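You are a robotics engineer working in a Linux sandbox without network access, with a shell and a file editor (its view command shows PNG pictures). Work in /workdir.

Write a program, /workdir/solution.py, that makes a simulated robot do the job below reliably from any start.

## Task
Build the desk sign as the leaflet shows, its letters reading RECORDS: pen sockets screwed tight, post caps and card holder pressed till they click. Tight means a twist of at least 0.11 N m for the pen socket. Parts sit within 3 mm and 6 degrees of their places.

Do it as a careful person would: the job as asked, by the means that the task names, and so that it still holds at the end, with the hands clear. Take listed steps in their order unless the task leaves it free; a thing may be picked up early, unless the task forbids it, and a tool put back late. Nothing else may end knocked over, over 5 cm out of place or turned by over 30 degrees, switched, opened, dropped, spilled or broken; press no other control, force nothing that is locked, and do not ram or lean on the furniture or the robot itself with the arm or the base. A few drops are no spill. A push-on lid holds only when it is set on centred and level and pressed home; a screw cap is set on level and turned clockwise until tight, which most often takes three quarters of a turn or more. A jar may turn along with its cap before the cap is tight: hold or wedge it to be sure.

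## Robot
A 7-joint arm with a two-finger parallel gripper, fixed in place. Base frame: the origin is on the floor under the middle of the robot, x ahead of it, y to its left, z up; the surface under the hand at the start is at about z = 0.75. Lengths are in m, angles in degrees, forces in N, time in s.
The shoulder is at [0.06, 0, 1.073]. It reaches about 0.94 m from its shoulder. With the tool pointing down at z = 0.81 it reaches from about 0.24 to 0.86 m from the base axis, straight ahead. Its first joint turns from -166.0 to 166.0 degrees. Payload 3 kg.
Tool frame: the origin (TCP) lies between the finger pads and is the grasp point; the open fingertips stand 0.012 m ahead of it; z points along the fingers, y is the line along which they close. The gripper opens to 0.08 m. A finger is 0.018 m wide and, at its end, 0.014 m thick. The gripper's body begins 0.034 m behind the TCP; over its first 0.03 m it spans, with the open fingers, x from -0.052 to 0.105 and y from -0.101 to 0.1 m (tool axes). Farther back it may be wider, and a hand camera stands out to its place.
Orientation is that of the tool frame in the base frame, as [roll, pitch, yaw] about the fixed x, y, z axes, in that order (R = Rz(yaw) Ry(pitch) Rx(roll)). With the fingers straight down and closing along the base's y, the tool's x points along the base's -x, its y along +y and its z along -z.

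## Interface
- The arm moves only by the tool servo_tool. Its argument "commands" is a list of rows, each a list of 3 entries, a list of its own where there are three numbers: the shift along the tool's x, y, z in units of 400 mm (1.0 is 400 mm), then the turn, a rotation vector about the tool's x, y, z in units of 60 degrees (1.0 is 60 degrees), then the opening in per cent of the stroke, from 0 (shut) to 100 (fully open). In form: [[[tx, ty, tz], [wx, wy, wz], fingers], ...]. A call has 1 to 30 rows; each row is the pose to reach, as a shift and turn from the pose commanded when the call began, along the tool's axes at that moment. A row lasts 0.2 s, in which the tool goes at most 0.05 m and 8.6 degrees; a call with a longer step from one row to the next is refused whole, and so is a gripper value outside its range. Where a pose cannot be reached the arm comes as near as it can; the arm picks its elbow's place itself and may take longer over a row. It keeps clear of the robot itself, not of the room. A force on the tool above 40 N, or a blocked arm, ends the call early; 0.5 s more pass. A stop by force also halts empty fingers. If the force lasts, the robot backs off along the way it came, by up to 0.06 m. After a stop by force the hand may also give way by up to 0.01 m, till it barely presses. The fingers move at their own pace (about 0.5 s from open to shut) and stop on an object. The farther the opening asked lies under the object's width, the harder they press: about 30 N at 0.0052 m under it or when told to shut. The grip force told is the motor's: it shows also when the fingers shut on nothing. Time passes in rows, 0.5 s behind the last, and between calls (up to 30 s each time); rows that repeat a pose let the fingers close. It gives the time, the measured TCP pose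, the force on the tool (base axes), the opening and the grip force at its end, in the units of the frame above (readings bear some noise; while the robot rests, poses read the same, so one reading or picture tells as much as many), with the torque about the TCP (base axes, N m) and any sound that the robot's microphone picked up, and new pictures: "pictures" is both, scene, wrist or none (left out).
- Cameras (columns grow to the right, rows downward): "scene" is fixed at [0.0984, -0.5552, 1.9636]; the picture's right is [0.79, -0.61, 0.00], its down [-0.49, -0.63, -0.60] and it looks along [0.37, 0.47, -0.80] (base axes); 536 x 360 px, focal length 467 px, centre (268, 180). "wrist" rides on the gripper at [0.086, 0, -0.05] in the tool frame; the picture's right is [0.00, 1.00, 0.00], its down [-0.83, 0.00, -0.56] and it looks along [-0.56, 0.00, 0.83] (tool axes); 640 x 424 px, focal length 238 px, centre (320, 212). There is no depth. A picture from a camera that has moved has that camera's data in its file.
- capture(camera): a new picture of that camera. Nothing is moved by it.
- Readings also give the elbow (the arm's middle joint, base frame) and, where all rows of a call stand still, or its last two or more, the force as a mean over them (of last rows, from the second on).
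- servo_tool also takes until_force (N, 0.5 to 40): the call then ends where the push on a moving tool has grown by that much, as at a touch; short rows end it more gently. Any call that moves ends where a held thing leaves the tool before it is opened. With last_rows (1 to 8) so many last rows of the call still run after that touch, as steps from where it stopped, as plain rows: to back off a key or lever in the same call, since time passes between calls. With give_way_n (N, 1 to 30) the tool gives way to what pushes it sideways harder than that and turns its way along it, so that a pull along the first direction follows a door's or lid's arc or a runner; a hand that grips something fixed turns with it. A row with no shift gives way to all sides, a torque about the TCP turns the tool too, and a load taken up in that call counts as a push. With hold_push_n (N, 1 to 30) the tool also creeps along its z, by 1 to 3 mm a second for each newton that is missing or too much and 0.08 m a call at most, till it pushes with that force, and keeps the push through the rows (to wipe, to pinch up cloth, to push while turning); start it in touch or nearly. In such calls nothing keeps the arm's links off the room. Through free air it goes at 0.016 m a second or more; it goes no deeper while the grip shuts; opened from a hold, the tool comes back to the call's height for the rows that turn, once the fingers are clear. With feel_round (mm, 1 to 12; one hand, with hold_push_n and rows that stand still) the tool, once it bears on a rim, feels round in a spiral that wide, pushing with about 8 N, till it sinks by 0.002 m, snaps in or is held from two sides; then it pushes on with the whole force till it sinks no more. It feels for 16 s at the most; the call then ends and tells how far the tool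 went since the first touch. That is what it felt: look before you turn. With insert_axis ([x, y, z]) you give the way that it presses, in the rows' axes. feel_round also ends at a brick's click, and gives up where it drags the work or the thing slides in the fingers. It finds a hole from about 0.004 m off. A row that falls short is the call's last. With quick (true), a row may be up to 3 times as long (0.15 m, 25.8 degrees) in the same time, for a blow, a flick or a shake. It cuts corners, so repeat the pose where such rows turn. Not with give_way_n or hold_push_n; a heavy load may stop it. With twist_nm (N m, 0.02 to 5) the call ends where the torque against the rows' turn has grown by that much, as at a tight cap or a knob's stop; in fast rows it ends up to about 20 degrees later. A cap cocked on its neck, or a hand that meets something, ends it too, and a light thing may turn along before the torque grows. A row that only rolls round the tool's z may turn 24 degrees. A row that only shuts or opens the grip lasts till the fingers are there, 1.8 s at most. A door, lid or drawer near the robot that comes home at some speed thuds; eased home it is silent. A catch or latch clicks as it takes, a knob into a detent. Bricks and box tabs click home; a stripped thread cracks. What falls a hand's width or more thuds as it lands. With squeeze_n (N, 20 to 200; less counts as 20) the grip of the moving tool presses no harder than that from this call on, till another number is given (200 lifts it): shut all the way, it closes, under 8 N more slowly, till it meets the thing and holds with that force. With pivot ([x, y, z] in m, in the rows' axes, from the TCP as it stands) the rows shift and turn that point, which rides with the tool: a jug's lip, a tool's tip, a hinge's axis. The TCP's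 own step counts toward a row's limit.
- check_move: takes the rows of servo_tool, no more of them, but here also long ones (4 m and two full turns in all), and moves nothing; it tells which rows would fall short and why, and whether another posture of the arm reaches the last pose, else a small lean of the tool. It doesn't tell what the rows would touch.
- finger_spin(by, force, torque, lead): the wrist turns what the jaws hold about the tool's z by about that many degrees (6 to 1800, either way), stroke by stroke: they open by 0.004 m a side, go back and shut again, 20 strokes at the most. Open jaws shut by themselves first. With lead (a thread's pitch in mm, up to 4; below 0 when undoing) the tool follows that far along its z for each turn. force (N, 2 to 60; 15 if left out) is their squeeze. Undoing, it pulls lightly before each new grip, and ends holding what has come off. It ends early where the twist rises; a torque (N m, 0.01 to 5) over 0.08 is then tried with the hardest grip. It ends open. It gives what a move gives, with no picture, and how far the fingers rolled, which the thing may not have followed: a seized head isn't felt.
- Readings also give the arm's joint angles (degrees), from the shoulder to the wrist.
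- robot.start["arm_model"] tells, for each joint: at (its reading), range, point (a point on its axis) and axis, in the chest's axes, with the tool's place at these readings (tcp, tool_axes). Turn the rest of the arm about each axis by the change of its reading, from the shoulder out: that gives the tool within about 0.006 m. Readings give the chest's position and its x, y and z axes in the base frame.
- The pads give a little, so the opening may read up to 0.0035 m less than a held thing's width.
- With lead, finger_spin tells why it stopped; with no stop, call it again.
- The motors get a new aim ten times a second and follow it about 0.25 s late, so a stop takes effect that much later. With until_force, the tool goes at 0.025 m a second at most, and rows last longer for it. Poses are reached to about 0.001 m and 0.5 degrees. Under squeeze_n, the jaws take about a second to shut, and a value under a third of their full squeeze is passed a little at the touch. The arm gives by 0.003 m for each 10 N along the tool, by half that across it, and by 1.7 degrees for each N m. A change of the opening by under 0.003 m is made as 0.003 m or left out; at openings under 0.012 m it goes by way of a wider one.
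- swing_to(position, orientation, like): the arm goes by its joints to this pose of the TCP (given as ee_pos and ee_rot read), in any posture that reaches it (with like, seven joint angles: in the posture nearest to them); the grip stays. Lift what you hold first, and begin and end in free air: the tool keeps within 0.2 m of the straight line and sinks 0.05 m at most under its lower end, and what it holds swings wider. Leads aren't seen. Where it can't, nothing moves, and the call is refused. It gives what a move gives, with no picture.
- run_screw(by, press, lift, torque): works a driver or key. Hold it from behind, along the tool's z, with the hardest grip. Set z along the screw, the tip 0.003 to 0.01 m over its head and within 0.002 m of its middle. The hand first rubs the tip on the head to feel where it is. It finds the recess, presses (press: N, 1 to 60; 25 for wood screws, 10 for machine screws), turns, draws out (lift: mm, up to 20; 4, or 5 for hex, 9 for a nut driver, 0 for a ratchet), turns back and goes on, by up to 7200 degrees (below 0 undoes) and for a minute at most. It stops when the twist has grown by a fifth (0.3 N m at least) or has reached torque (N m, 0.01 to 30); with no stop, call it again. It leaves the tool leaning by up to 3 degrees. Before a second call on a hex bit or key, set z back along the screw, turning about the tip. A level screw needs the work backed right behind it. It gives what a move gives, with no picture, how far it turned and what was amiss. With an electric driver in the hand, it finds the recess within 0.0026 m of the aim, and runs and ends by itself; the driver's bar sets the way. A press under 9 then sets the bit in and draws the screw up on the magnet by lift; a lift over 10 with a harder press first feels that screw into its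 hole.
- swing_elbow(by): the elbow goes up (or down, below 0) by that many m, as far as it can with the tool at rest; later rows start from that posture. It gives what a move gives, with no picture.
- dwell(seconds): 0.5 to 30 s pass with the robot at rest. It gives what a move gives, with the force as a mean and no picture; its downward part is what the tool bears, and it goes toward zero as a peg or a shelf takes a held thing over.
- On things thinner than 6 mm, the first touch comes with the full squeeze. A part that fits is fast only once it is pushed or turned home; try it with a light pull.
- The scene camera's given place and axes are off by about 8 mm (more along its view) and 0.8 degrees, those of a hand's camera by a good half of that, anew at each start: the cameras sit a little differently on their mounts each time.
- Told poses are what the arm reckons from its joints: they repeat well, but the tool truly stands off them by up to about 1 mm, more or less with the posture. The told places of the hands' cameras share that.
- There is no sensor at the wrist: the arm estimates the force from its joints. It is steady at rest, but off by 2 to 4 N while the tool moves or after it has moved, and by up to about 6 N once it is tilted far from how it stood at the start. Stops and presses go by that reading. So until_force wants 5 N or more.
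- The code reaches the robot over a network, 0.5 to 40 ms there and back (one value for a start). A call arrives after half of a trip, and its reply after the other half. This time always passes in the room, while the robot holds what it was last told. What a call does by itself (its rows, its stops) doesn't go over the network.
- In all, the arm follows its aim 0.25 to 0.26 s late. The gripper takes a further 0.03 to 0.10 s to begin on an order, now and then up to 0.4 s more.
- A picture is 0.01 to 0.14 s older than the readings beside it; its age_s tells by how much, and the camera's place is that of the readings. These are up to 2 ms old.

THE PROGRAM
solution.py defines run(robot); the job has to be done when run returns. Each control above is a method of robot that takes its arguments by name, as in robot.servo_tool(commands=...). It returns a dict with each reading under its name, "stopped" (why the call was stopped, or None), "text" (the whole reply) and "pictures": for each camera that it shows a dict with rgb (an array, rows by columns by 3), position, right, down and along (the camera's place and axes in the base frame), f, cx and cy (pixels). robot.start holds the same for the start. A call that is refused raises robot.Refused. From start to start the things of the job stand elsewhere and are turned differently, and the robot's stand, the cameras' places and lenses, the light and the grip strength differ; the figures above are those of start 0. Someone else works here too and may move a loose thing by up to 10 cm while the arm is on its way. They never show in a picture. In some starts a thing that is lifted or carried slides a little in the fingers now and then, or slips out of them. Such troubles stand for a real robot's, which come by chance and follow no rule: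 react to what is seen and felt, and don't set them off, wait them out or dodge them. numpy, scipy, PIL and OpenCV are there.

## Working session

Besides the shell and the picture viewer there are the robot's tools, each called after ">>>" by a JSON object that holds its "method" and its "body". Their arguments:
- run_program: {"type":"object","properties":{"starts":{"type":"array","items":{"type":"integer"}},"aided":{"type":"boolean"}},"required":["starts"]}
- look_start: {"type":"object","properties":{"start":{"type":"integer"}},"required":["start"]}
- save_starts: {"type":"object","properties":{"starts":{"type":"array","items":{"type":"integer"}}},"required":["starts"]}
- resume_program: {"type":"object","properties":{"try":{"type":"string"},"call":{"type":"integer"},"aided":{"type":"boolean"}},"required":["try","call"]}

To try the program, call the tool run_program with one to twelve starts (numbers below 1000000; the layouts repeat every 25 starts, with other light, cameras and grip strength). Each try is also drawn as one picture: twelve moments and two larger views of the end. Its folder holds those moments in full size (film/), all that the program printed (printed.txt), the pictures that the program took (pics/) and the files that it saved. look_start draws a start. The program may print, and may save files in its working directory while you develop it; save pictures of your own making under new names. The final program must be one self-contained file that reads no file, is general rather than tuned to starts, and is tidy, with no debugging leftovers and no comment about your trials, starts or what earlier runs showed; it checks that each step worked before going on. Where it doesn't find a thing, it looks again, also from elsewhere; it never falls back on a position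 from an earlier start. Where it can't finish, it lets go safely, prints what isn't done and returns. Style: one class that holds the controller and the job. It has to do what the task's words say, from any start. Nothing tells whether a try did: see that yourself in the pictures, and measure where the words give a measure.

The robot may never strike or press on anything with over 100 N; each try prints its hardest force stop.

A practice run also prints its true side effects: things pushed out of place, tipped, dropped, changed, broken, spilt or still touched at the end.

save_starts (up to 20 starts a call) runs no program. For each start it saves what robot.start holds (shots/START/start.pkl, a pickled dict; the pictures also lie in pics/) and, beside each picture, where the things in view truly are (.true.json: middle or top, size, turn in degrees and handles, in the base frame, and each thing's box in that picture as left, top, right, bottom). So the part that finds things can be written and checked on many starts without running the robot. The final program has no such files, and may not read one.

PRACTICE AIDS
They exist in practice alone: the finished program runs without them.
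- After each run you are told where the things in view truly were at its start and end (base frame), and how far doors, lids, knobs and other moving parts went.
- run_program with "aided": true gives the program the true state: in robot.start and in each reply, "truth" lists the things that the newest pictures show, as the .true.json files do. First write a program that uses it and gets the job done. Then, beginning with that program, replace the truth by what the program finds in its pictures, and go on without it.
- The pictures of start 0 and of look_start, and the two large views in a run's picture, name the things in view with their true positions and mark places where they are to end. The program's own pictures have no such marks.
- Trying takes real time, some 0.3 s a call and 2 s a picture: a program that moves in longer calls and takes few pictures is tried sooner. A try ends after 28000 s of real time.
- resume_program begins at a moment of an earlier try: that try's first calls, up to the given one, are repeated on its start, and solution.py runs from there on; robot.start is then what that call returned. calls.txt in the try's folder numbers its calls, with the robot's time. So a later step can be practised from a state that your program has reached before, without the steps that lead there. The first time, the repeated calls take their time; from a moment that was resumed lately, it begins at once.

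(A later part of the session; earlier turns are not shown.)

```bash
cd /workdir; cat dev/lg.sh; cat dev/hook.py; cat dev/ed.py; dev/lg.sh 027_start62 "." 400 150 | sed -n 1,140p
```

```text
#!/bin/bash
# lg.sh RUN FROMPATTERN [lines] [width]
f=$(ls -d runs/$1 runs/$1* 2>/dev/null | head -1)/log.txt
awk -v p="$2" '$0~p{s=1} s' $f | grep -v "^  File\|^    [a-z(~]\|^        " | sed "s/,\? *{\?'stops so far': '[^']*'}\?//" | grep -v "servo_  z .* gap [0-9.]* *$" | uniq | head -${3:-60} | cut -c1-${4:-170}
import pickle, time, traceback, functools
LOG, EXTRA, STATE, EXPERIMENT, OFFSET = [], {'trace': [], 'states': {}}, None, None, 0
import io, base64
SHARED = {n: v for n, v in globals().items() if isinstance(v, Record) and n.isupper()}
SHARED.update({'SEAT%d' % k: v for k, v in enumerate(globals().get('SEATS', []))})
class Pick(pickle.Pickler):
    def persistent_id(s, o):
        if isinstance(o, Record): return next((n for n, v in SHARED.items() if v is o), None)
    def reducer_override(s, o):
        return NotImplemented
class Unpick(pickle.Unpickler):
    def persistent_load(s, n): return SHARED[n]
    def find_class(s, m, n): return Record if n == 'Record' else super().find_class(m, n)
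import sys, types
sys.modules.setdefault('rec', types.ModuleType('rec')).Record = Record; Record.__module__ = 'rec'
def freeze(B):
    f = io.BytesIO(); Pick(f).dump({k: v for k, v in vars(B).items() if k not in ('robot', 'reply')}); return f.getvalue()
import builtins
def log(*a): LOG.append(' '.join(map(str, a)))
def print(*a): log('PRINT', *a)
class Spy:
    def __init__(s, robot):
        s.robot, s.start, s.Refused, s.calls, s.pics = robot, robot.start, robot.Refused, [('skip', {}, {'pictures': {}})] * OFFSET, 0
    def __getattr__(s, name):
        def call(**k):
            r = getattr(s.robot, name)(**k)
            slim = {a: b for a, b in r.items() if a != 'pictures'}
            slim['pictures'] = {c: {a: b for a, b in p.items() if a != 'rgb'} for c, p in (r.get('pictures') or {}).items()}
            s.calls.append((name, k, slim))
            o = ' '.join('%s=%s' % (a[:9], b) for a, b in k.items() if a not in ('commands', 'camera', 'insert_axis', 'squeeze_n'))
            extra = {a: b for a, b in r.items() if a not in ('time_s', 'ee_pos', 'ee_rot', 'ft_force', 'torque', 'finger_gap', 'finger_force', 'joint angles', 'elbow', 'chest position', 'chest axes', 'text', 'pictures', 'stopped', 'truth') and not a.startswith(('joints allow', 'stopped in', 'mean force', 'stops so'))}
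            if name not in ('capture', 'swing_elbow') and (o or extra or r.get('stopped')):
                log('     #%d' % len(s.calls), name[:6], o, 'z %.1f' % (r['ee_pos'][2] * 1000 - 750), 'F', r['ft_force'], 'gap %.1f' % (r['finger_gap'] * 1000), (r.get('stopped') or '').replace('stopped in ', '').replace('the force on the tool changed by as much as was asked', 'touch').split(';')[0], extra or '')
            return r
        return call
def brief(T, P):
    U = inverse(P) @ T; e = Rotation.from_matrix(U[:3, :3]).as_euler('xyz', degrees=True)
    return '(%.1f %.1f %.1f | %.1f %.1f %.1f)' % (*U[:3, 3] / MM, *e)
def delta(A, B, c=np.zeros(3), axes=np.eye(3)):
    return '[%.1f %.1f %.1f | %.1f %.1f %.1f]' % (*(place(B, c) - place(A, c)) @ axes / MM, *turn_between(A, B) @ axes)
class Dev(SignBuilder):
    def keep(s): EXTRA['states'][len(s.robot.calls)] = freeze(s)
    def work_on(s, seat):
        s.keep(); log('STEP', s.n(), SEATS.index(seat), seat.kind.name, seat.label); return super().work_on(seat)
    def misfit(s, thing, seat):
        m = super().misfit(thing, seat)
        if m < 3: log('   misfit %.2f' % m)
        return m
    def forget(s, thing): log('  FORGET', s.n(), thing.kind.name, brief(thing.T, s.site)); super().forget(thing)
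    def adopt(s, *a):
        k = len(s.things); super().adopt(*a)
        if EXTRA.get('surveyed') or STATE:
            for t in s.things[k:]: log('  FOUND', s.n(), t.kind.name, '%.2f' % t.score, brief(t.T, s.site))
    def bring_over(s, *a): s.keep(); log('  OVER', s.n()); r = s.goal = super().bring_over(*a); s.keep(); return r
    def n(s): return '#%d' % len(s.robot.calls)
    def tr(s, name, T): EXTRA['trace'].append((len(s.robot.calls), name, T)); EXTRA.update(mount=s.mount, gains=s.gains, plinth=s.site)
    def survey(s):
        super().survey(); EXTRA['surveyed'] = 1; log('SURVEY', s.n(), 'plinth', np.round(s.site[:3, 3], 4), round(heading(s.site[:3, 0]), 2), ' '.join(f'{t.kind.name[-6:]}:{t.score:.2f}' for t in s.things), 'missing', [k.name for k in PARTS if s.missing(k)])
    def refit(s, thing, view, *a):
        T = thing.T
        try: return super().refit(thing, view, *a)
        finally: s.tr(thing.kind.name, thing.T); log('   refit', s.n(), thing.kind.name, '%.2f' % thing.score, brief(thing.T, s.site), delta(T, thing.T, thing.kind.centre, s.site[:3, :3]), np.round(np.sort(np.max(thing.evidence, 1))[::-1][:2], 1) if len(thing.evidence) > 1 else '')
    def check_hold(s, view):
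        T = s.held.T; super().check_hold(view); s.tr(s.held.kind.name, s.held.T); log('   hold', s.n(), '%.2f' % s.held.score, delta(T, s.held.T, s.held.kind.centre, s.tool[:3, :3]))
    def seat_seen(s, seat, view):
        T = super().seat_seen(seat, view); log('   seat', delta(s.plinth.T @ seat.T, T, axes=s.site[:3, :3])); return T
    def take(s, thing, grip, label=None):
        log('  TAKE', s.n(), thing.kind.name, label, brief(thing.T, s.site), 'tool', brief(thing.T @ grip.T, s.site), 'open %.0f cost %.1f' % (grip.opening / MM, grip.cost), 'rough' if grip.rough else 'aside' if grip.then else 'home', 'cpu %.0f' % time.process_time())
        super().take(thing, grip, label)
    def slide(s, m):
        log('  SLIDE', s.n(), 'tray' if m.things[0] in s.trays else m.things[0].kind.name, brief(m.things[0].T, s.site), 'by', np.round(m.by @ s.site[:3, :3] / MM), 'tool', brief(m.tool, s.site), 'cost %.1f' % m.cost); super().slide(m)
    def insert(s, seat, *a):
        r = super().insert(seat, *a); log('   inserted', s.n(), delta(s.goal, s.held.T, axes=s.site[:3, :3])); return r
    def follow_up(s, top, views, *a):
        T = top.T; m = super().follow_up(top, views, *a); s.tr('plinth', s.plinth.T); log('   follow', s.n(), 'plinth' if top is s.plinth else 'tray', '%.2f' % m, delta(T, top.T, axes=s.site[:3, :3])); return m
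    def seek(s, kind):
        m = s.missing(kind); super().seek(kind)
        if m: log('  SEEK', s.n(), kind.name, m, '->', s.missing(kind))
def run(robot):
    spy = Spy(robot)
    try:
        if STATE:
            B = Dev.__new__(Dev); vars(B).update(Unpick(io.BytesIO(base64.b64decode(STATE))).load()); B.robot = spy
            vars(B).pop('haze', 0); vars(B).setdefault('drawn', {})
            B.reply = robot.start
            (EXPERIMENT or Dev.build)(B)
        else: (EXPERIMENT or Dev.run)(Dev(spy))
    except BaseException as e:
        log(traceback.format_exc()[-1500:]); log('CRASH', repr(e))
    finally:
        log('calls', len(spy.calls), 'cpu %.0f' % time.process_time())
        builtins.print('; '.join([l[:100].replace('PRINT ', '') for l, m in zip(LOG, [0] + LOG) if l.startswith(('PRINT', 'Traceb', 'calls', 'CRASH'))][-6:]))
        open('log.txt', 'w').write('\n'.join(LOG) + '\n')
        if type(robot).__name__ != 'Replay': pickle.dump((robot.start, spy.calls, EXTRA), open('calls.pkl', 'wb'))
def sub(p,a,b,n=1):
    p=_f(p); s=open(p).read(); assert a in s,(p,a); open(p,'w').write(s.replace(a,b) if n==0 else s.replace(a,b,n))
def cut(p,a,b,new):
    p=_f(p); s=open(p).read(); i=s.index(a); j=s.index(b,i) if b else len(s); open(p,'w').write(s[:i]+new+s[j:])
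def _f(p):
    import glob
    return glob.glob(f'/workdir/src/{p}_*.py')[0] if len(p)==1 else '/workdir/'+p
SURVEY #49 plinth [ 0.6851 -0.04    0.75  ] -89.77 letter:0.84 d pack:0.82 letter:0.75 letter:0.73 letter:0.71 ed pen:0.67 post:0.65 letter:0.64 ue pe
STEP #49 0 pen socket  
   refit #53 pen socket 0.83 (405.8 26.6 24.9 | -90.0 0.0 -115.7) [0.4 -0.4 0.0 | -0.0 -0.0 0.5] [ 0.4 -0.3]
  SLIDE #53 tray (323.0 0.5 -0.0 | -0.0 -0.0 3.8) by [   0. -170.   -0.] tool (303.0 -0.9 26.0 | -180.0 0.0 -105.2) cost 13.4
     #57 servo_ until_for=5 z 26.2 F [-0.2, -1.5, 0.4] gap 80.0 row 19: touch 
     #58 servo_ hold_push=22 z 26.3 F [-4.3, 1.8, 22.4] gap 79.9  
     #59 servo_ hold_push=22 z 26.3 F [3.1, 0.1, 24.1] gap 79.9  
   follow #63 tray 0.51 [3.4 22.6 -0.0 | -0.0 0.0 0.3]
STEP #63 0 pen socket  
  TAKE #63 pen socket   (409.1 -120.4 24.9 | -90.0 0.0 -115.5) tool (429.9 -132.6 32.6 | 180.0 -15.0 64.5) open 54 cost 13.5 aside cpu 39
   refit #67 pen socket 0.70 (410.8 -116.6 24.9 | -90.0 0.0 -113.1) [2.1 4.7 0.0 | -0.0 0.0 2.4] [ 0.4 -0.3]
     #69 servo_ until_for=9 z 32.5 F [1.2, 0.9, 1.7] gap 59.0  
   refit #70 pen socket 0.74 (411.3 -115.3 24.9 | -90.0 0.0 -115.1) [0.1 0.5 0.0 | 0.0 0.0 -2.0] [ 0.4 -0.3]
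     #78 servo_ until_for=9 z 33.2 F [1.2, 0.3, 0.2] gap 47.8  
   hold #79 0.72 [-0.0 -0.1 -0.1 | -0.1 0.0 -0.0]
     #80 servo_ until_for=9 z 24.5 F [0.9, -0.4, -0.6] gap 47.8  
     #81 servo_ until_for=6 z 19.0 F [0.0, -0.3, 1.5] gap 47.8 row 12: touch 
   refit #84 pen socket 0.69 (-376.3 -237.1 10.9 | -90.0 -15.0 -42.0) [-0.5 1.1 -0.0 | -0.0 -0.0 3.3] [ 0.4 -0.3]
STEP #84 0 pen socket  
  TAKE #84 pen socket   (-376.3 -237.1 10.9 | -90.0 -15.0 -42.0) tool (-350.9 -208.8 21.3 | -180.0 30.0 48.0) open 28 cost 8.0 aside cpu 40
   refit #87 pen socket 0.47 (-377.8 -236.5 10.9 | -90.0 -15.0 -44.7) [-0.7 -0.2 -0.0 | -0.0 0.0 -2.7] [ 0.5 -1. ]
     #89 servo_ until_for=9 z 21.1 F [0.6, -0.9, -0.6] gap 35.8  
   refit #90 pen socket 0.73 (-374.6 -239.6 10.9 | -90.0 -15.0 -39.8) [1.7 -1.7 0.0 | 0.0 -0.0 4.8] [ 0.3 -1.4]
     #95 servo_ until_for=9 z 52.2 F [1.6, 1.0, 0.6] gap 21.8  
   hold #96 1.00 [4.0 -0.2 0.0 | 0.2 5.3 0.3]
     #97 servo_ until_for=9 z 41.6 F [2.0, 0.4, 1.1] gap 21.8  
     #98 servo_ until_for=6 z 40.3 F [1.3, 0.8, 2.5] gap 21.8 row 6: touch 
   refit #101 pen socket 0.49 (-364.4 -223.6 -0.0 | 0.0 0.0 -60.2) [-3.8 -3.7 -0.0 | -0.0 0.0 0.0] [ 1.  -2.7]
STEP #101 0 pen socket  
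  TAKE #101 pen socket   (-364.4 -223.6 -0.0 | 0.0 0.0 -60.2) tool (-364.4 -223.6 32.0 | -180.0 0.0 -60.2) open 28 cost 0.2 home cpu 41
   refit #104 pen socket 0.68 (-363.8 -224.1 -0.0 | 0.0 0.0 -60.2) [0.6 -0.5 0.0 | 0.0 0.0 -0.0] [ 1.5 -3. ]
     #106 servo_ until_for=9 z 31.7 F [1.2, -0.1, 0.7] gap 35.8  
   refit #107 pen socket 0.61 (-363.5 -224.7 -0.0 | 0.0 0.0 -60.2) [0.3 -0.6 -0.0 | 0.0 0.0 -0.0] [ 1.9 -3.4]
  OVER #109
     #112 servo_ until_for=9 z 78.5 F [1.2, 0.2, -0.3] gap 22.9  
   hold #113 0.61 [-0.1 0.0 -0.2 | 0.2 0.7 -0.0]
   follow #113 plinth 0.60 [-0.1 -0.3 0.0 | 0.0 0.0 0.0]
   seat [-0.0 -0.1 0.0 | 0.0 -0.0 0.0]
     #116 servo_ until_for=7 z 60.4 F [0.3, -0.1, 0.3] gap 22.9 row 8: touch 
   inserted #116 [-0.5 -0.5 4.8 | -0.1 0.1 -0.2]
     #117 finger by=1080 force=15 torque=0.16 lead=1.25 z 59.2 F [0.8, -1.1, 0.9] gap 35.8  {'fingers rolled': 950.0, 'strokes': 6}
     #118 finger by=1080 force=15 torque=0.16 lead=1.25 z 59.6 F [1.4, -1.3, -0.6] gap 35.8 the twist at the wrist rose to the torque asked for {'fing
   follow #121 plinth 0.79 [-0.4 -0.8 0.0 | -0.0 0.0 -0.5]
STEP #121 1 pen socket  
   refit #124 pen socket 0.82 (339.3 136.5 10.9 | 90.0 -0.0 90.1) [0.7 0.5 0.0 | 0.0 -0.0 -0.8] [ 0.6 -0.8]
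  TAKE #124 pen socket   (339.3 136.5 10.9 | 90.0 -0.0 90.1) tool (347.4 135.4 19.9 | -176.1 -40.4 13.6) open 38 cost 18.9 rough cpu 48
   refit #128 pen socket 0.11 (339.3 136.5 10.9 | 90.0 -0.0 90.1) [0.0 0.0 0.0 | 0.0 0.0 0.0] [ 0.6 -0.8]
  FORGET #128 pen socket (339.3 136.5 10.9 | 90.0 -0.0 90.1)
PRINT the pen socket is not where it was
STEP #130 1 pen socket  
   follow #136 plinth 0.46 [0.2 -1.3 -0.0 | -0.0 -0.0 0.1]
   follow #136 tray 0.00 [0.0 0.0 0.0 | 0.0 0.0 0.0]
   follow #136 tray 0.69 [0.6 0.2 -0.0 | -0.0 -0.0 0.1]
  FOUND #136 pen socket 0.78 (372.0 209.5 10.9 | 90.0 0.0 172.1)
  SEEK #136 pen socket 1 -> 0
  FORGET #136 pen socket (378.6 257.0 10.9 | -90.0 0.0 172.1)
PRINT there is no room to take the pen socket
STEP #138 1 pen socket  
   follow #145 plinth 0.00 [0.0 0.0 0.0 | 0.0 0.0 0.0]
   follow #145 tray 0.00 [0.0 0.0 0.0 | 0.0 0.0 0.0]
  FOUND #145 pen socket 0.71 (372.8 209.6 10.9 | 90.0 0.0 171.9)
  SEEK #145 pen socket 1 -> 0
   refit #150 pen socket 0.72 (379.2 257.6 10.9 | -90.0 0.0 172.6) [-0.0 0.4 -0.0 | 0.0 -0.0 0.7] [ 0.4 -0.3]
  FORGET #150 pen socket (379.2 257.6 10.9 | -90.0 0.0 172.6)
PRINT there is no room to take the pen socket
STEP #152 1 pen socket  
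   follow #160 plinth 0.00 [0.0 0.0 0.0 | 0.0 0.0 0.0]
   follow #160 tray 0.00 [0.0 0.0 0.0 | 0.0 0.0 0.0]
   follow #160 tray 0.60 [0.2 -0.8 -0.0 | -0.0 -0.0 0.0]
  FOUND #160 pen socket 0.71 (372.9 209.6 10.9 | 90.0 0.0 172.2)
  SEEK #160 pen socket 1 -> 0
   refit #165 pen socket 0.71 (379.2 257.9 10.9 | -90.0 0.0 172.9) [0.0 0.7 -0.0 | 0.0 -0.0 0.6] [ 0.5 -0.4]
  FORGET #165 pen socket (379.2 257.9 10.9 | -90.0 0.0 172.9)
PRINT there is no room to take the pen socket
STEP #167 1 pen socket  
   follow #175 plinth 0.00 [0.0 0.0 0.0 | 0.0 0.0 0.0]
   follow #175 tray 0.00 [0.0 0.0 0.0 | 0.0 0.0 0.0]
   follow #175 tray 0.60 [0.2 0.1 -0.0 | -0.0 0.0 -0.0]
  FOUND #175 pen socket 0.74 (372.7 209.5 10.9 | 90.0 0.0 172.4)
  SEEK #175 pen socket 1 -> 0
   refit #180 pen socket 0.70 (379.0 257.4 10.9 | -90.0 0.0 173.0) [0.1 0.3 -0.0 | 0.0 -0.0 0.6] [ 0.5 -0.4]
  FORGET #180 pen socket (379.0 257.4 10.9 | -90.0 0.0 173.0)
PRINT there is no room to take the pen socket
  SLIDE #182 tray (327.3 -147.4 -0.0 | -0.0 -0.0 4.2) by [ -4. 148.   0.] tool (347.3 -146.0 26.0 | -180.0 0.0 -105.2) cost 6.7
     #187 servo_ until_for=5 z 26.4 F [-0.7, -1.0, 1.9] gap 80.0 row 19: touch 
     #188 servo_ hold_push=22 z 26.2 F [-3.4, 1.7, 21.7] gap 79.7  
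     #189 servo_ hold_push=22 z 26.2 F [-0.2, -2.6, -0.1] gap 80.0 row 10: the force on the tool passed its limit at 40 N (the readings are from after
   follow #192 tray 0.30 [2.9 -98.6 -0.0 | -0.0 -0.0 2.3]
  SLIDE #192 tray (325.9 -98.2 -0.0 | -0.0 -0.0 6.5) by [-3. 99.  0.] tool (345.7 -95.9 26.0 | -180.0 0.0 -105.2) cost 6.2
     #196 servo_ until_for=5 z 26.2 F [0.3, -0.6, 1.2] gap 80.0 row 18: touch 
     #197 servo_ hold_push=22 z 26.2 F [-5.5, 3.9, 23.1] gap 79.9  
     #198 servo_ hold_push=22 z 26.4 F [-0.9, -0.4, 3.3] gap 80.0 row 9: the force on the tool passed its limit at 40 N (the readings are from after t
   follow #201 tray 0.45 [9.9 -80.5 -0.0 | -0.0 -0.0 5.7]
PRINT not done: pen socket, post, post, name plate, post cap, post cap, card holder, inkpot, clip pot, card pack, letter R, letter E, letter C, letter
calls 202 cpu 135
```

```bash
cd /workdir; python dev/rv.py 027_start62 full=1 cols=2 124 128 2>&1 | tail -3; sed -n 120,132p runs/027_start62/calls.txt | cut -c1-220
```

```text
120 320.7 s servo_tool
121 320.7 s capture
122 323.8 s servo_tool
123 325.1 s servo_tool
124 325.2 s capture
125 337.4 s servo_tool
126 341.6 s servo_tool
127 343.5 s servo_tool
128 343.5 s capture
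129 344.8 s servo_tool
130 346.3 s servo_tool
131 348.6 s servo_tool
132 348.7 s capture
```

View /workdir/v/a.png

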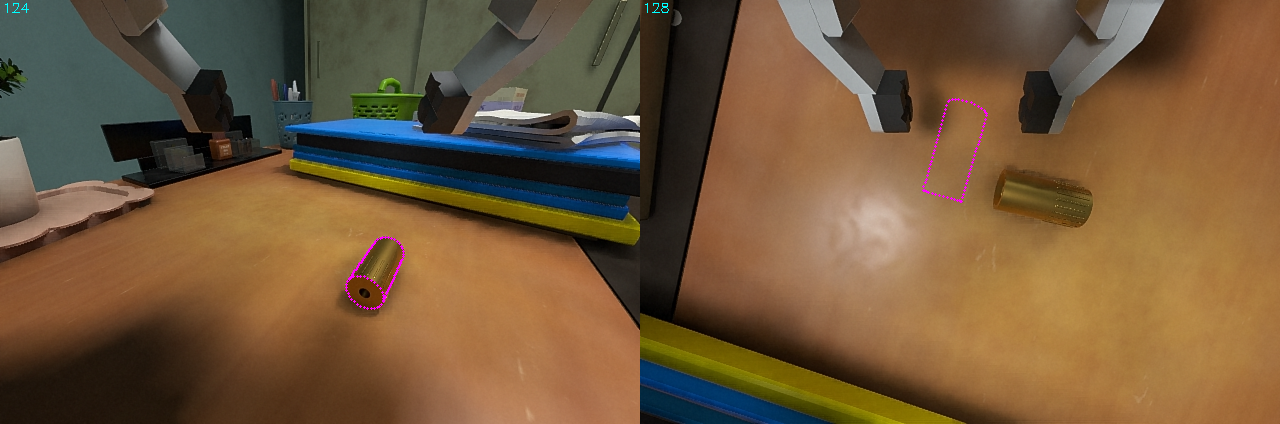

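```bash
cd /workdir; cat src/g_read.py; sed -n 95,215p src/d_vision.py
```

```text
# ---------------------------------------------------------------- reading the parts
# A part's outline leaves open which way round it is. Its print and its holes tell that.

WORD = 'RECORDS'
DOT = 0.5       # mm between the points at which a printed face is looked up


def inks(drawing, cell):
    """The patches of ink that a drawing shows side by side, its cells so many mm wide."""
    patches = zip(*(line.split() for line in drawing.strip().splitlines()))
    patches = [np.float32([['.:+#'.index(c) for c in row] for row in patch]) for patch in patches]
    return [cv2.resize(patch, None, fx=cell / DOT, fy=cell / DOT) for patch in patches]


LETTER.labels = 'RECODS'
LETTER.prints = [(at(0, -7.9, 26) @ turn('x', 90), inks("""
    .#####+:...... ..:++++++#+... ......:+++:... .....:++:..... .++++++::..... .....::+:.....
    .#######+..... ..:########... ....:#######:. ...:######:... :########+.... ....+#####:...
    .###::###:.... ..:##++++++... ...+####+###+. ..+###++###:.. :###++#####... ...+######+...
    .##+...##+.... ..:##:........ ..+##+....:++. ..##+....##+.. :##.....+##+.. ...##+..:++...
    .##+...##+.... ..+##......... .:##+......... .+#+......##:. :##......+##.. ...##:........
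    .##+..:##+.... ..+##:........ .+#+.......... .##:......+#+. :##.......##:. ...###:.......
    .###+####..... ..+###++++:... .##+.......... .##.......:#+. :##.......+#+. ...:###+......
    .#######:..... ..:#######+... .##:.......... :##.......:#+. :##.......+#+. ....+####:....
    .###+###+..... ..+###++++:... .##:.......... .##.......:#+. :##.......+#+. .....:####....
    .##+..###:.... ..+##:........ .##+.......... .##:......+#+. :##.......##:. .......+##+...
    .##+..:###.... ..:##......... .+##.......... .+#+......##:. :##......:##.. ........+##...
    .##+...:##+... ..:##:........ ..###......:+. .:##:....+##.. :##.....:##+.. ..:#....+##...
    .##+....+##:.. ..+##+::::+... ..:###+:::+##. ..+###++###:.. :##+:++####... ..:##:::##+...
    .##+.....###.. ..+########:.. ...:########+. ...+######:... :########+.... ..:#######:...
    .++:.....:++:. ..:########... ....:++###+:.. ....:+#++:.... :######+:..... ...:+####:....
    .............. .............. .............. .............. .............. ..............
    """, 1.6)), (at(0, 0, 44), inks("""
    ..:::+:... ...:::::.. ....:::... ...:++:... ..:::::... ...::::...
    .:######:. ..+#####:. ..:####+.. ..+####+.. .+#####+.. ..+####+..
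    .:######+. ..+#####:. ..######+. .:######:. .+######:. .:######:.
    .:##:.+##. ..+##+::.. .:##+:###. .+##.:##+. .+##..##+. .:##::##+.
    .:##..:##. ..+##..... .:##..+##. .+#+..+#+. .+#+..##+. .+##..:+:.
    .:##..+##. ..+##..... .:##..+##. .+#+..+#+. .+#+..+#+. .:##:.....
    .:##+:##+. ..+##:.... .:##..:+:. .+#+..+#+. .+#+..+#+. ..###:....
    .:######:. ..+####+.. .:##...... .+#+..+#+. .+#+..+#+. ..:###:...
    .:######.. ..+#####.. .:##...... .+#+..+#+. .+#+..+#+. ...:###:..
    .:##+:##+. ..+##++:.. .:##...... .+#+..+#+. .+#+..+#+. ....:###..
    .:##..+#+. ..+##..... .:##..:#+. .+#+..+#+. .+#+..+#+. .....:##+.
    .:##..+#+. ..+#+..... .:##..+##. .+#+..+#+. .+#+..+#+. .:#+..##+.
    .:##..+#+. ..+#+..... .:##..+##. .+##..##+. .+#+..+#+. .+##..+#+.
    .:##..+#+. ..+##:.... .:##+:###. .+##::##+. .+##..##+. .:##::##+.
    .:##:.+##. ..+#####:. ..######+. .:######:. .+######:. .:######:.
    .:##:.+##. ..+#####:. ..:#####.. ..:####:.. .+#####+.. ..+####+..
    ..++..:+:. ...++++:.. ....:+:... ....::.... .:++++:... ....:::...
    """, 0.75))]
PACK.prints = [(side @ at(0, -6, 40) @ turn('x', 90), inks("""
    ....................................
    .+#++:#.#...+#++:...++++.+:.:#:+#++.
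    .+:..:#.#...++.....++..+:+:.:#..#...
    .+#++:#.#...+###:..++..+++:.:#..#...
    .#+:::#.#...++.....++..#:++.:+..#...
    .#:..:#.###++##++...+##+.:#+#:..#...
    ..........:...::.....:.....:........
    """, 2.0)) for side in spins(180)]

GROOVED = np.array([1.0, 0.0, 0.0])
for kind, marks in (
        (SOCKET, [mouth(circle(17), 48), mouth(circle(5), 0, -UP)]),
        (CAP, [mouth(rectangle(19, 19), 0, -UP)]), (POT, [mouth(circle(30.2), 34)]),
        (POST, [mouth(rectangle(6, 6, 6), 88), edge_rows([9, -9, 16], [9, 9, 16], GROOVED, GROOVED, HOLLOW),
                np.vstack([edge_rows([9, y, 16], [9, y, 88], GROOVED, GROOVED, HOLLOW) for y in (-3, 3)])])):
    kind.tells = [make_shape([rows], [kind.boxes]) for rows in marks]


def sharpened(image, blur):
    return cv2.GaussianBlur(image, (0, 0), blur) - cv2.GaussianBlur(image, (0, 0), 2.0 / DOT)


def print_evidence(view, frame, patches, blockers):
    """For each patch of ink, how much a face in the picture speaks for it or against it."""
    sight = view.T[:3, 3] - frame[:3, 3]
    pixel, facing = norm(sight) / view.f / MM, unit(sight) @ frame[:3, 2]
    rows, columns = np.array(patches[0].shape) + 4
    x, y = np.meshgrid(np.arange(columns) - columns / 2 + 0.5, rows / 2 - 0.5 - np.arange(rows))
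    X = place(frame, np.dstack([x, y, 0 * x]) * DOT * MM)
    if facing < 0.2 or in_sight(view, X[2::5, 2::5].reshape(-1, 3), blockers).mean() < 0.9:
        return np.zeros(len(patches))
    seen = sample(view.rgb, project(view, X)).mean(2).astype(np.float32)
    seen = sharpened(-seen / (np.percentile(seen, 80) + 1), 0.5)
    blur = min(0.5 * pixel / np.sqrt(facing), 1.5) / DOT
    agreed = [cv2.matchTemplate(seen, sharpened(np.pad(patch, 2), blur)[2:-2, 2:-2], cv2.TM_CCOEFF_NORMED).max()
              for patch in patches]
    agreed = np.maximum(agreed, 0) ** 2 * seen.var() / (seen.var() + 0.015 ** 2)
    return min(facing / pixel ** 2, 1) * (-np.log(1.02 - agreed) - 0.4)


def hole_evidence(view, tells, T, blockers):
    """How much the picture speaks for the rims of a part's holes, or against them."""
    edges = edges_in_view(tells, T, view, blockers)
    if len(edges.X) < 8:
        return 0.0
    sight = view.T[:3, 3] - edges.X.mean(0)
    pixel, facing = norm(sight) / view.f / MM, unit(sight) @ T[:3, :3] @ tells.edges[0, 6:9]
    offset, clear = seek_edges(view, edges, 2)
    return 2 * edges.share * min(facing / pixel, 1) ** 2 * (np.mean(clear / (1 + (offset / 1.5) ** 2)) - 0.4)


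def read(thing, view, blockers):
    """Adds what a picture says for each way round that a thing may be, and for each of its labels."""
    kind, more = thing.kind, np.zeros((len(thing.kind.ways), len(thing.kind.labels)))
    for row, T in zip(more, thing.T @ kind.ways):
        for frame, patches in kind.prints:
            row += print_evidence(view, T @ frame, patches, blockers)
        for tells in kind.tells:
            row += hole_evidence(view, tells, T, blockers)
    thing.evidence = thing.evidence + more


def turn_right_way(thing, label=' '):
    """Gives a thing the pose that its evidence favours; tells how sure that is and whether it changed."""
    ways, column = thing.kind.ways, thing.evidence[:, thing.kind.labels.index(label)]
    best, lead = column.argmax(), np.diff(np.sort(np.r_[-9, column]))[-1]
    alike = np.einsum('aij,btij->abt', (ways[best] @ ways)[:, :3, :3], (ways[:, None] @ thing.kind.twins)[..., :3, :3])
    thing.T, thing.evidence = thing.T @ ways[best], thing.evidence[alike.max(2).argmax(1)]
    return lead, best != 0

def fit(shape, T, views, blockers, leeway, reaches=(4, 3, 3, 2, 2, 2), axes=np.eye(3), barred=np.zeros(3)):
    """Moves the pose T, but not along barred, till the shape's edges lie on those of the pictures.

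    Gives the pose, and the share of the edge points that found their edge.
    """
    hold = np.kron(np.eye(2), axes) / (np.array(leeway) * np.repeat([MM, np.radians(1)], 3))
    hold = np.c_[hold, np.r_[0, 0, 0, 1e4 * shape.round * T[:3, 2]], np.r_[1e6 * barred, 0, 0, 0]]
    hold, gone, match = hold @ hold.T, np.zeros(6), 0.0
    for reach in reaches:
        centre = place(T, shape.pivot)
        found = [edge_equations(shape, T, view, blockers, reach) for view in views]
        if sum(len(X) for X, _, _, _ in found) < 8:
            return T, 0.0
        X, rate, offset, weight = (np.concatenate(part) for part in zip(*found))
        J = np.c_[rate, np.cross(X - centre, rate)]
        twist = np.linalg.solve(J.T * weight @ J + hold, J.T @ (weight * offset) - hold @ gone)
        T, gone, match = nudged(T, twist, centre), gone + twist, np.mean(np.minimum(1.5 * weight, 1))
    return T, match


def sighted(shape, T, view, blockers, doubt, turning, axes=np.eye(3)):
    """The pose T as one picture corrects it, and the share of the edges that match.

    A picture tells well in which direction a thing is, but not how far. That is settled by how
    much T is in doubt along each of the axes (mm).
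    """
    sight = (place(T, shape.pivot) - view.T[:3, 3]) @ axes
    return fit(shape, T, [view], blockers, (4, 4, 4, *turning), (5, 4, 3, 2, 2), axes, axes @ unit(sight / np.square(doubt)))


def fit_mount(shape, T, views):
    """Fits the camera's true place on the hand to the open fingers and to a shape on the desk, and that shape's pose."""
    in_hand = [Record(**{**vars(view), 'T': CAMERA, 'fingers': NO_BOXES}) for view in views]
    fingers = best_start(OPEN_FINGERS, SAME, in_hand, NO_BOXES, grid(15, 1, range(-15, 16)), 50)[0]
    mount, freedom = inverse(fingers @ CAMERA) @ CAMERA, np.eye(12)[:, [0, 1, 5, 6, 7, 8, 9, 10, 11]]
    for view in views:
        view.T = view.told @ mount
    T = best_start(shape, [T], views[:1], NO_BOXES, grid(20, 1), 200)[0]
    for reach in (8, 7, 6, 5, 4, 4, 3, 3, 2, 2, 2, 2):
        H, g = np.diag(np.tile(np.repeat([10 * MM, np.radians(1.0)], 3) ** -2.0, 2)), np.zeros(12)
        for what, where, view in [(shape, T, view) for view in views] + [(OPEN_FINGERS, SAME[0], view) for view in in_hand]:
            view.T = (view.told if what is shape else CAMERA) @ mount
            X, rate, offset, weight = edge_equations(what, where, view, NO_BOXES, reach)
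            own, moves = rate @ view.T[:3, :3], rate * (what is shape)
            J = np.c_[moves, np.cross(X - T[:3, 3], moves), -own, -np.cross(place(inverse(view.T), X), own)]
            H, g = H + J.T * weight @ J, g + J.T @ (weight * offset)
        twist = freedom @ np.linalg.solve(freedom.T @ H @ freedom, freedom.T @ g)
        T, mount = nudged(T, twist[:6], T[:3, 3]), mount @ nudged(np.eye(4), twist[6:], np.zeros(3))
    for view in views:
        view.T = view.told @ mount
    return T, mount


def ramp(x, low, high):
    return np.clip((x - low) / (high - low), 0, 1)


WOOD = np.array([170.0, 138.0, 94.0])   # the colours are scaled so that the trays have this one,
DESK_SHADE = 55                         # or less where the desk would then be brighter than this
PAINTS = {                              # of log(red / green), log(green / blue) and brightness
    'brass': lambda a, b, y: ramp(b - 1.5 * a, 0.22, 0.42) * ramp(b, 0.35, 0.55) * ramp(a, -0.1, -0.02),
    'orange': lambda a, b, y: ramp(a, 0.52, 0.68) * ramp(b / np.maximum(a, 0.1), 0.4, 0.55),
    'red': lambda a, b, y: ramp(a - b, 0.2, 0.5) * ramp(b, -0.15, -0.03),
    'violet': lambda a, b, y: ramp(a - 2 * b, 0.15, 0.45) * ramp(a + 0.1 * b, 0.02, 0.12) * ramp(b, 0.12, 0),
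    'blue': lambda a, b, y: ramp(b, -0.15, -0.35) * ramp(a, 0.25, 0.1),
    'teal': lambda a, b, y: ramp(a, -0.08, -0.22) * ramp(b, -0.3, -0.15),
    'mint': lambda a, b, y: ramp(b - a, 0.15, 0.25) * ramp(a, 0.02, -0.05) * ramp(b, 0.04, 0.12),
    'ivory': lambda a, b, y: ramp(a + b, 0.45, 0.3) * ramp(b, -0.08, 0.0) * ramp(a, -0.12, -0.05) * ramp(y, 58, 88),
    'grey': lambda a, b, y: ramp(a + b, 0.35, 0.18) * ramp(a + b, -0.45, -0.3) * ramp(y, 40, 65),
    'steel': lambda a, b, y: ramp(a + b, 0.45, 0.25) * ramp(a + b, -0.5, -0.3) * ramp(y, 50, 80)}


def paint(view, colour):
    """At each pixel, how like the colour it is, from 0 to 255."""
    if colour not in view.maps:
        rgb = cv2.GaussianBlur(view.rgb.astype(np.float32), (0, 0), 0.8) * view.gains.astype(np.float32)
        rgb = np.minimum(rgb, np.float32(255 * view.gains.min()))
        a, b = -np.diff(np.log(rgb + 8), axis=2).transpose(2, 0, 1)
        like = (255 * PAINTS[colour](a, b, rgb.mean(2))).astype(np.uint8)
        view.maps[colour] = cv2.morphologyEx(like, cv2.MORPH_CLOSE, np.ones((5, 5), np.uint8))
    return view.maps[colour]


def edge_field(view):
    """At each pixel, how clear an edge is and its doubled angle, as a vector."""
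    if 'edges' not in view.maps:
        gx, gy = (cv2.Sobel(view.image, -1, 1 - k, k, scale=1 / 8) for k in (0, 1))
        xx, yy, xy = (cv2.GaussianBlur((a * b).sum(-1), (0, 0), 0.8) for a, b in ((gx, gx), (gy, gy), (gx, gy)))
        field = np.dstack([xx - yy, 2 * xy]) / (xx + yy + 7.0 ** 2)[..., None]
        view.maps['edges'] = cv2.GaussianBlur(field, (0, 0), 0.8)
    return view.maps['edges']


def votes(shape, T, views, blockers, shifts, most=70, by_colour=True):
    """For each shift of T, how well the shape's edges and its colour meet those of the pictures."""
    total, count = np.zeros(len(shifts)), 0.2 * most
    for view in views:
        edges = edges_in_view(shape, T, view, blockers, most)
        if len(edges.X):
            c = np.float32(place(inverse(view.T), edges.X)) + np.float32(shifts @ view.T[:3, :3])[:, None]
            pixels, (u, v) = c[..., :2] / c[..., 2:] * view.f + view.centre, edges.normal.T
            total += sample(edge_field(view), pixels).reshape(len(shifts), -1) @ np.c_[u * u - v * v, 2 * u * v].ravel()
            count += len(edges.X)
            if by_colour and hasattr(shape, 'colour'):
                like, step = paint(view, shape.colour), 2.5 * edges.normal
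                total += (sample(like, pixels + step) / 255 - sample(like, pixels - step) / 255) @ edges.inward
    return total / count


def grid(half, step, heights=(0,)):
    """Shifts up to half (mm) either way, at some heights."""
    line = np.arange(-int(half / step), int(half / step) + 1) * step
    return np.array(list(itertools.product(line, line, heights))) * MM


def best_start(shape, poses, views, blockers, shifts, most=70, by_colour=True):
    """The one of the poses, shifted, that the pictures vote for, and its vote."""
    tallies = np.array([votes(shape, T, views, blockers, shifts, most, by_colour) for T in poses])
    k, j = np.unravel_index(tallies.argmax(), tallies.shape)
    return shifted(poses[k], shifts[j]), tallies[k, j]
```

```bash
cd /workdir; cat dev/off.py; cat dev/smoke.py; cat dev/t28.py
```

```text
"""exec this for offline work on a run: thaw(run, call) gives the builder's state."""
_n=__name__; __name__='x'
exec(open('dev/rv.py').read())
for _f in ['\n'.join(open(f).read() for f in sorted(glob.glob('src/[h-z]_*.py'))), open('dev/hook.py').read()]: exec(_f)
del print; __name__=_n
def thaw(X,n):
    B=Dev.__new__(Dev); vars(B).update(Unpick(io.BytesIO(X['states'][n])).load()); B.robot=Record(calls=[]); B.clicked=False; vars(B).pop('haze',0); vars(B).setdefault('drawn',{}); B.slack=0
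    for t in B.things+B.fixtures: t.bother=getattr(t.kind,'bother',np.inf); t.felt=False
    return B
"""smoke.py LAYOUT...: the whole job on a kinematic stand-in, with sight taken for granted."""
_n5=__name__; __name__='y'
exec(open('dev/t7.py').read()); __name__=_n5
real=dict(sighted=sighted,fit=fit,best_start=best_start); count=[0]
def sighted(shape,T,*a):
    count[0]+=1
    if count[0]%7==0: real['sighted'](shape,T,*a)
    return T,.7+.2*(count[0]%5>0)+np.float64(0)
def fit(shape,T,*a,**k): return T,np.float64(.9)
def best_start(shape,poses,views,blockers,shifts,*a): return poses[len(poses)//2],real['best_start'](shape,poses[:1],views,blockers,shifts[:3],*a)[1]
def read(*a): pass
def turn_right_way(*a): return 9,False
class Smoke(Dev):
    def keep(s): pass
    def choose_letter(s,loose,seat): return s.last if s.last in loose else loose[0]
    def look_again(s,t): pass
    def seek(s,kind):
        for t in s.lost[::-1]:
            if s.missing(t.kind) and t not in s.things: s.things.append(t)
    def review(s,views): pass
    def take(s,t,g,label=None): s.robot.width=g.opening-PLAY if not g.rough else min(f.width for f in t.kind.faces); super().take(t,g,label)
    def slide(s,m): s.robot.width=0; super().slide(m)
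    def creep(s,goal,force=7,*a,**k):
        if force==5: super().creep(shifted(goal,6*MM*UP),force,*a,**k); return True
        if force==6: super().creep(shifted(goal,12*MM*UP),force,*a,**k); return True
        return super().creep(goal,force,*a,**k)
for s in map(int,sys.argv[1:]):
    t0=time.time(); B=scene2(s); B.__class__=Smoke; R=make(M,s); R.arm=B.arm; R.q=B.joints; R.T=B.tool; R.calls=[]; R.width=0; R.rows=0; servo=R.servo_tool
    def servo_tool(commands,**k):
        R.calls.append(0); R.rows+=len(commands)+2.5; r=servo(commands,**k); R.gap=r['finger_gap']=max(commands[-1][2]*WIDE/100,R.width if R.gap>=R.width-1e-4 else 0); r['ft_force']=[0,0,0]
        assert M.joint_room(R.arm,R.q)>-4,('JOINTS',np.round(R.q))
        if k.get('hold_push_n')==30: r['heard']='snap'
        return r
    def spin(**k): R.gap=.03; return {**R.reply(),'ft_force':[0,0,0],'fingers rolled':1400,'stopped':'tight'}
    def elbow(by): R.q=postures(R.arm,[R.T])[0][0]; return {**R.reply(),'ft_force':[0,0,0]}
    R.servo_tool,R.finger_spin,R.swing_elbow=servo_tool,spin,elbow; B.robot=R; B.reply={'ft_force':[0,0,0]}; LOG.clear()
    for t in B.things: t.evidence=t.evidence*0
    B.find_plinth=B.survey=lambda:None
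    import builtins; print=lambda *a:log('PRINT',*a)
    try: B.run()
    except Exception: log('PRINT',traceback.format_exc()[-700:])
    print=builtins.print; open(f'/tmp/smoke{s}.txt','w').write('\n'.join(LOG))
    print(s,'%d takes %d slides, %.0f s moving, cpu %.0f:'%(sum('TAKE' in l for l in LOG),sum('SLIDE' in l for l in LOG),R.rows*.2,time.time()-t0),'; '.join(l[6:] for l in LOG if l.startswith('PRINT'))[-900:],flush=True)
"""t28.py RUN... : the survey's search again, against the truth"""
exec(open('dev/off.py').read())
import json
for r in sys.argv[1:]:
    start,calls,X=load_run(r); n0=min(X['states']); B=thaw(X,n0); P=B.site; lay=int(r.split('start')[1])%25
    views=[view_of(calls,n,B.mount) for n in range(16,n0+1) if calls[n-1][0]=='capture' and 'wrist' in calls[n-1][2]['pictures']]
    for v in views: v.gains=B.gains
    B.things=[]; B.balance(views); t0=time.time(); B.search(views,PARTS)
    tr=json.load(open(f'shots/{lay}/pics/000_scene.true.json'))['things']; C=np.array([t['centre'] for t in tr])
    print(r,'%.0fs'%(time.time()-t0),'missing',[(k.name,B.missing(k)) for k in PARTS if B.missing(k)],'odd',[(t.kind.name,'%.2f'%t.score,brief(t.T,P)) for t in B.things if norm(C-middle(t)).min()>.007 and t.kind not in (SOCKET,CAP,HOLDER)],'low',[(t.kind.name,'%.2f'%t.score) for t in B.things if t.score<.55 and t.kind not in (PLATE,)],flush=True)
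```

```bash
cd /workdir; grep -n "PRINT\|STEP" runs/027_start69/log.txt | head -40 | cut -c1-110; dev/lg.sh 027_start69 "STEP.* 3 post" 400 190 | grep -v "follow\|  seat \[" | head -70
```

```text
2:STEP #49 0 pen socket  
13:STEP #72 0 pen socket  
23:STEP #92 0 pen socket  
38:STEP #114 1 pen socket  
50:STEP #139 1 pen socket  
58:STEP #156 1 pen socket  
66:STEP #174 1 pen socket  
77:STEP #195 1 pen socket  
87:STEP #212 1 pen socket  
102:STEP #234 2 post  
139:PRINT the post does not go in
145:STEP #285 2 post  
153:PRINT the post slipped out
154:STEP #298 2 post  
192:PRINT the post does not go in
198:STEP #354 2 post  
243:PRINT the post does not go in
249:STEP #409 2 post  
270:STEP #431 3 post  
280:STEP #447 3 post  
290:STEP #462 3 post  
300:STEP #476 3 post  
310:STEP #490 3 post  
320:STEP #504 3 post  
330:STEP #519 3 post  
340:STEP #534 3 post  
350:STEP #548 3 post  
360:STEP #563 3 post  
370:STEP #578 3 post  
380:STEP #593 3 post  
390:STEP #608 3 post  
400:STEP #622 3 post  
410:STEP #636 3 post  
425:PRINT not done: post, name plate, post cap, post cap, card holder, inkpot, clip pot, card pack, letter R, 
STEP #431 3 post  
  TAKE #431 post   (-399.3 -190.1 9.0 | -22.0 -90.0 128.4) tool (-387.8 -229.3 20.6 | 180.0 15.0 106.4) open 24 cost 11.1 aside cpu 115
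   refit #434 post 0.89 (-399.0 -190.0 9.0 | -7.4 -90.0 113.7) [0.2 0.1 0.0 | -0.0 -0.0 -0.1] [3.7 0. ]
     #436 servo_ until_for=9 z 20.0 F [2.5, -0.5, -1.8] gap 32.0  
   refit #437 post 0.77 (-399.2 -189.9 9.0 | -3.2 -90.0 109.3) [-0.3 0.0 -0.0 | 0.0 0.0 -0.1] [3.7 0. ]
     #441 servo_ until_for=9 z 34.2 F [-1.7, -1.1, -4.6] gap 17.6  
   hold #442 0.84 [0.1 0.0 0.2 | -0.1 0.2 -0.1]
     #443 servo_ until_for=9 z 26.2 F [-1.7, -1.5, -4.2] gap 17.6  
     #444 servo_ until_for=6 z 20.6 F [-0.8, -2.1, -3.1] gap 17.6 row 10: touch 
   refit #447 post 0.90 (-342.0 -222.1 9.0 | -69.5 -90.0 -170.4) [-0.0 0.1 -0.0 | 0.0 0.0 0.1] [5. 0.]
STEP #447 3 post  
  TAKE #447 post   (-342.0 -222.1 9.0 | -69.5 -90.0 -170.4) tool (-321.5 -257.5 20.6 | 180.0 15.0 120.1) open 24 cost 11.1 aside cpu 141
   refit #449 post 0.88 (-342.0 -222.0 9.0 | -39.5 -90.0 159.6) [-0.0 0.1 0.0 | -0.0 -0.0 0.0] [5.9 0. ]
     #451 servo_ until_for=9 z 20.6 F [-0.2, -1.0, -2.1] gap 31.7  
   refit #452 post 0.79 (-341.9 -221.8 9.0 | -49.0 -90.0 169.0) [0.1 0.2 -0.0 | 0.0 0.0 -0.0] [5.9 0. ]
     #455 servo_ until_for=9 z 35.5 F [-0.5, -0.2, -3.2] gap 17.5  
   hold #457 0.95 [-0.9 -0.0 0.9 | 0.3 0.0 0.2]
     #458 servo_ until_for=9 z 27.5 F [-0.6, -1.5, -2.7] gap 17.5  
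     #459 servo_ until_for=6 z 20.6 F [0.0, -2.4, -1.8] gap 17.5 row 12: touch 
   refit #462 post 0.91 (-342.0 -221.2 9.0 | -70.4 -90.0 -169.5) [-0.6 0.4 -0.0 | 0.0 0.0 0.2] [7.1 0. ]
STEP #462 3 post  
  TAKE #462 post   (-342.0 -221.2 9.0 | -70.4 -90.0 -169.5) tool (-321.5 -256.5 20.6 | 180.0 15.0 120.2) open 24 cost 11.1 aside cpu 167
   refit #464 post 0.90 (-341.7 -220.9 9.0 | -109.7 -90.0 -130.2) [0.3 0.2 -0.0 | 0.0 0.0 -0.0] [7.9 0. ]
     #466 servo_ until_for=9 z 20.7 F [0.8, 1.1, -2.5] gap 32.6  
   refit #467 post 0.89 (-341.8 -221.0 9.0 | -164.0 -90.0 -75.8) [-0.2 -0.0 -0.0 | 0.0 0.0 -0.0] [8.4 0. ]
     #470 servo_ until_for=9 z 34.7 F [0.4, 0.2, -4.1] gap 17.5  
   hold #471 0.87 [0.1 -0.0 0.2 | 0.1 0.1 -0.2]
     #472 servo_ until_for=9 z 27.0 F [0.7, 1.0, -3.1] gap 17.5  
     #473 servo_ until_for=6 z 20.9 F [0.1, 0.9, -2.8] gap 17.5 row 11: touch 
   refit #476 post 0.87 (-342.8 -222.1 9.0 | -25.2 -90.0 145.0) [-0.1 0.2 0.0 | -0.0 -0.0 -0.1] [9.5 0. ]
STEP #476 3 post  
  TAKE #476 post   (-342.8 -222.1 9.0 | -25.2 -90.0 145.0) tool (-322.4 -257.6 20.6 | 180.0 15.0 119.8) open 24 cost 11.1 aside cpu 193
   refit #478 post 0.85 (-343.0 -222.0 9.0 | -15.2 -90.0 135.0) [-0.3 0.1 0.0 | -0.0 -0.0 -0.1] [10.4  0. ]
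     #480 servo_ until_for=9 z 20.0 F [0.7, -0.5, -1.0] gap 31.5  
   refit #481 post 0.85 (-343.0 -222.0 9.0 | -19.3 -90.0 139.0) [-0.0 -0.1 -0.0 | 0.0 0.0 -0.0] [10.7  0. ]
     #484 servo_ until_for=9 z 34.5 F [1.5, 0.7, -3.1] gap 17.6  
   hold #485 0.86 [0.1 -0.0 0.3 | 0.1 0.2 -0.0]
     #486 servo_ until_for=9 z 26.8 F [0.4, 1.3, -1.8] gap 17.6  
     #487 servo_ until_for=6 z 20.5 F [0.5, -1.0, -1.3] gap 17.6 row 11: touch 
   refit #490 post 0.91 (-342.7 -222.3 9.0 | -71.9 -90.0 -167.8) [0.0 -0.2 -0.0 | 0.0 0.0 0.3] [11.9  0. ]
STEP #490 3 post  
  TAKE #490 post   (-342.7 -222.3 9.0 | -71.9 -90.0 -167.8) tool (-322.1 -257.7 20.6 | 180.0 15.0 120.2) open 24 cost 11.1 aside cpu 219
   refit #492 post 0.92 (-342.7 -222.2 9.0 | -136.0 -90.0 -103.8) [0.0 0.1 -0.0 | 0.0 0.0 -0.0] [12.8  0. ]
     #494 servo_ until_for=9 z 20.9 F [-0.7, -1.5, -2.9] gap 31.7  
   refit #495 post 0.86 (-343.0 -222.2 9.0 | -162.7 -90.0 -77.1) [-0.3 0.0 -0.0 | 0.0 0.0 -0.0] [13.2  0. ]
     #498 servo_ until_for=9 z 34.9 F [0.5, -1.5, -4.5] gap 17.5  
   hold #499 0.89 [0.1 0.0 0.3 | 0.2 0.2 0.0]
     #500 servo_ until_for=9 z 27.3 F [0.6, -0.4, -3.5] gap 17.5  
     #501 servo_ until_for=6 z 20.9 F [1.9, -0.2, -2.7] gap 17.5 row 12: touch 
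   refit #504 post 0.83 (-342.7 -221.2 9.0 | -23.9 -90.0 143.8) [0.1 0.1 0.0 | -0.0 -0.0 -0.0] [14.5  0. ]
STEP #504 3 post  
  TAKE #504 post   (-342.7 -221.2 9.0 | -23.9 -90.0 143.8) tool (-322.3 -256.6 20.6 | 180.0 15.0 119.9) open 24 cost 11.1 aside cpu 245
   refit #506 post 0.85 (-342.9 -221.3 9.0 | -15.5 -90.0 135.5) [-0.2 -0.1 0.0 | -0.0 -0.0 0.0] [15.9  0. ]
     #508 servo_ until_for=9 z 20.9 F [1.3, -0.5, -2.3] gap 32.6  
   refit #509 post 0.78 (-342.8 -221.5 9.0 | -18.9 -90.0 138.8) [0.0 -0.2 -0.0 | 0.0 0.0 -0.1] [16.  0.]
     #512 servo_ until_for=9 z 36.0 F [0.0, 0.1, -2.9] gap 17.5  
   hold #514 0.81 [0.0 -0.0 0.1 | 0.1 0.2 0.0]
     #515 servo_ until_for=9 z 26.9 F [-0.5, 0.6, -2.4] gap 17.5  
     #516 servo_ until_for=6 z 21.2 F [0.3, -1.6, -1.7] gap 17.5 row 11: touch 
   refit #519 post 0.89 (-341.8 -222.2 9.0 | -24.3 -90.0 144.2) [-0.2 0.2 0.0 | -0.0 -0.0 -0.1] [17.1  0. ]
STEP #519 3 post  
  TAKE #519 post   (-341.8 -222.2 9.0 | -24.3 -90.0 144.2) tool (-321.5 -257.7 20.6 | 180.0 15.0 119.8) open 24 cost 11.1 aside cpu 274
   refit #521 post 0.88 (-342.0 -222.2 9.0 | -18.0 -90.0 137.9) [-0.1 0.0 0.0 | -0.0 0.0 0.1] [18.2  0. ]
     #523 servo_ until_for=9 z 21.4 F [1.0, 0.6, -1.2] gap 32.6  
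   refit #524 post 0.86 (-341.9 -222.4 9.0 | -54.3 -90.0 174.1) [0.0 -0.2 -0.0 | 0.0 0.0 -0.1] [19.  0.]
     #528 servo_ until_for=9 z 35.0 F [0.7, 0.3, -1.8] gap 17.5  
   hold #529 0.86 [0.0 0.0 0.1 | 0.0 0.3 -0.2]
     #530 servo_ until_for=9 z 26.3 F [0.4, 1.4, -2.1] gap 17.5  
     #531 servo_ until_for=6 z 20.4 F [0.0, 0.4, -2.5] gap 17.6 row 11: touch 
   refit #534 post 0.87 (-341.7 -222.1 9.0 | -24.2 -90.0 143.9) [0.0 0.4 0.0 | -0.0 -0.0 -0.3] [19.9  0. ]
```

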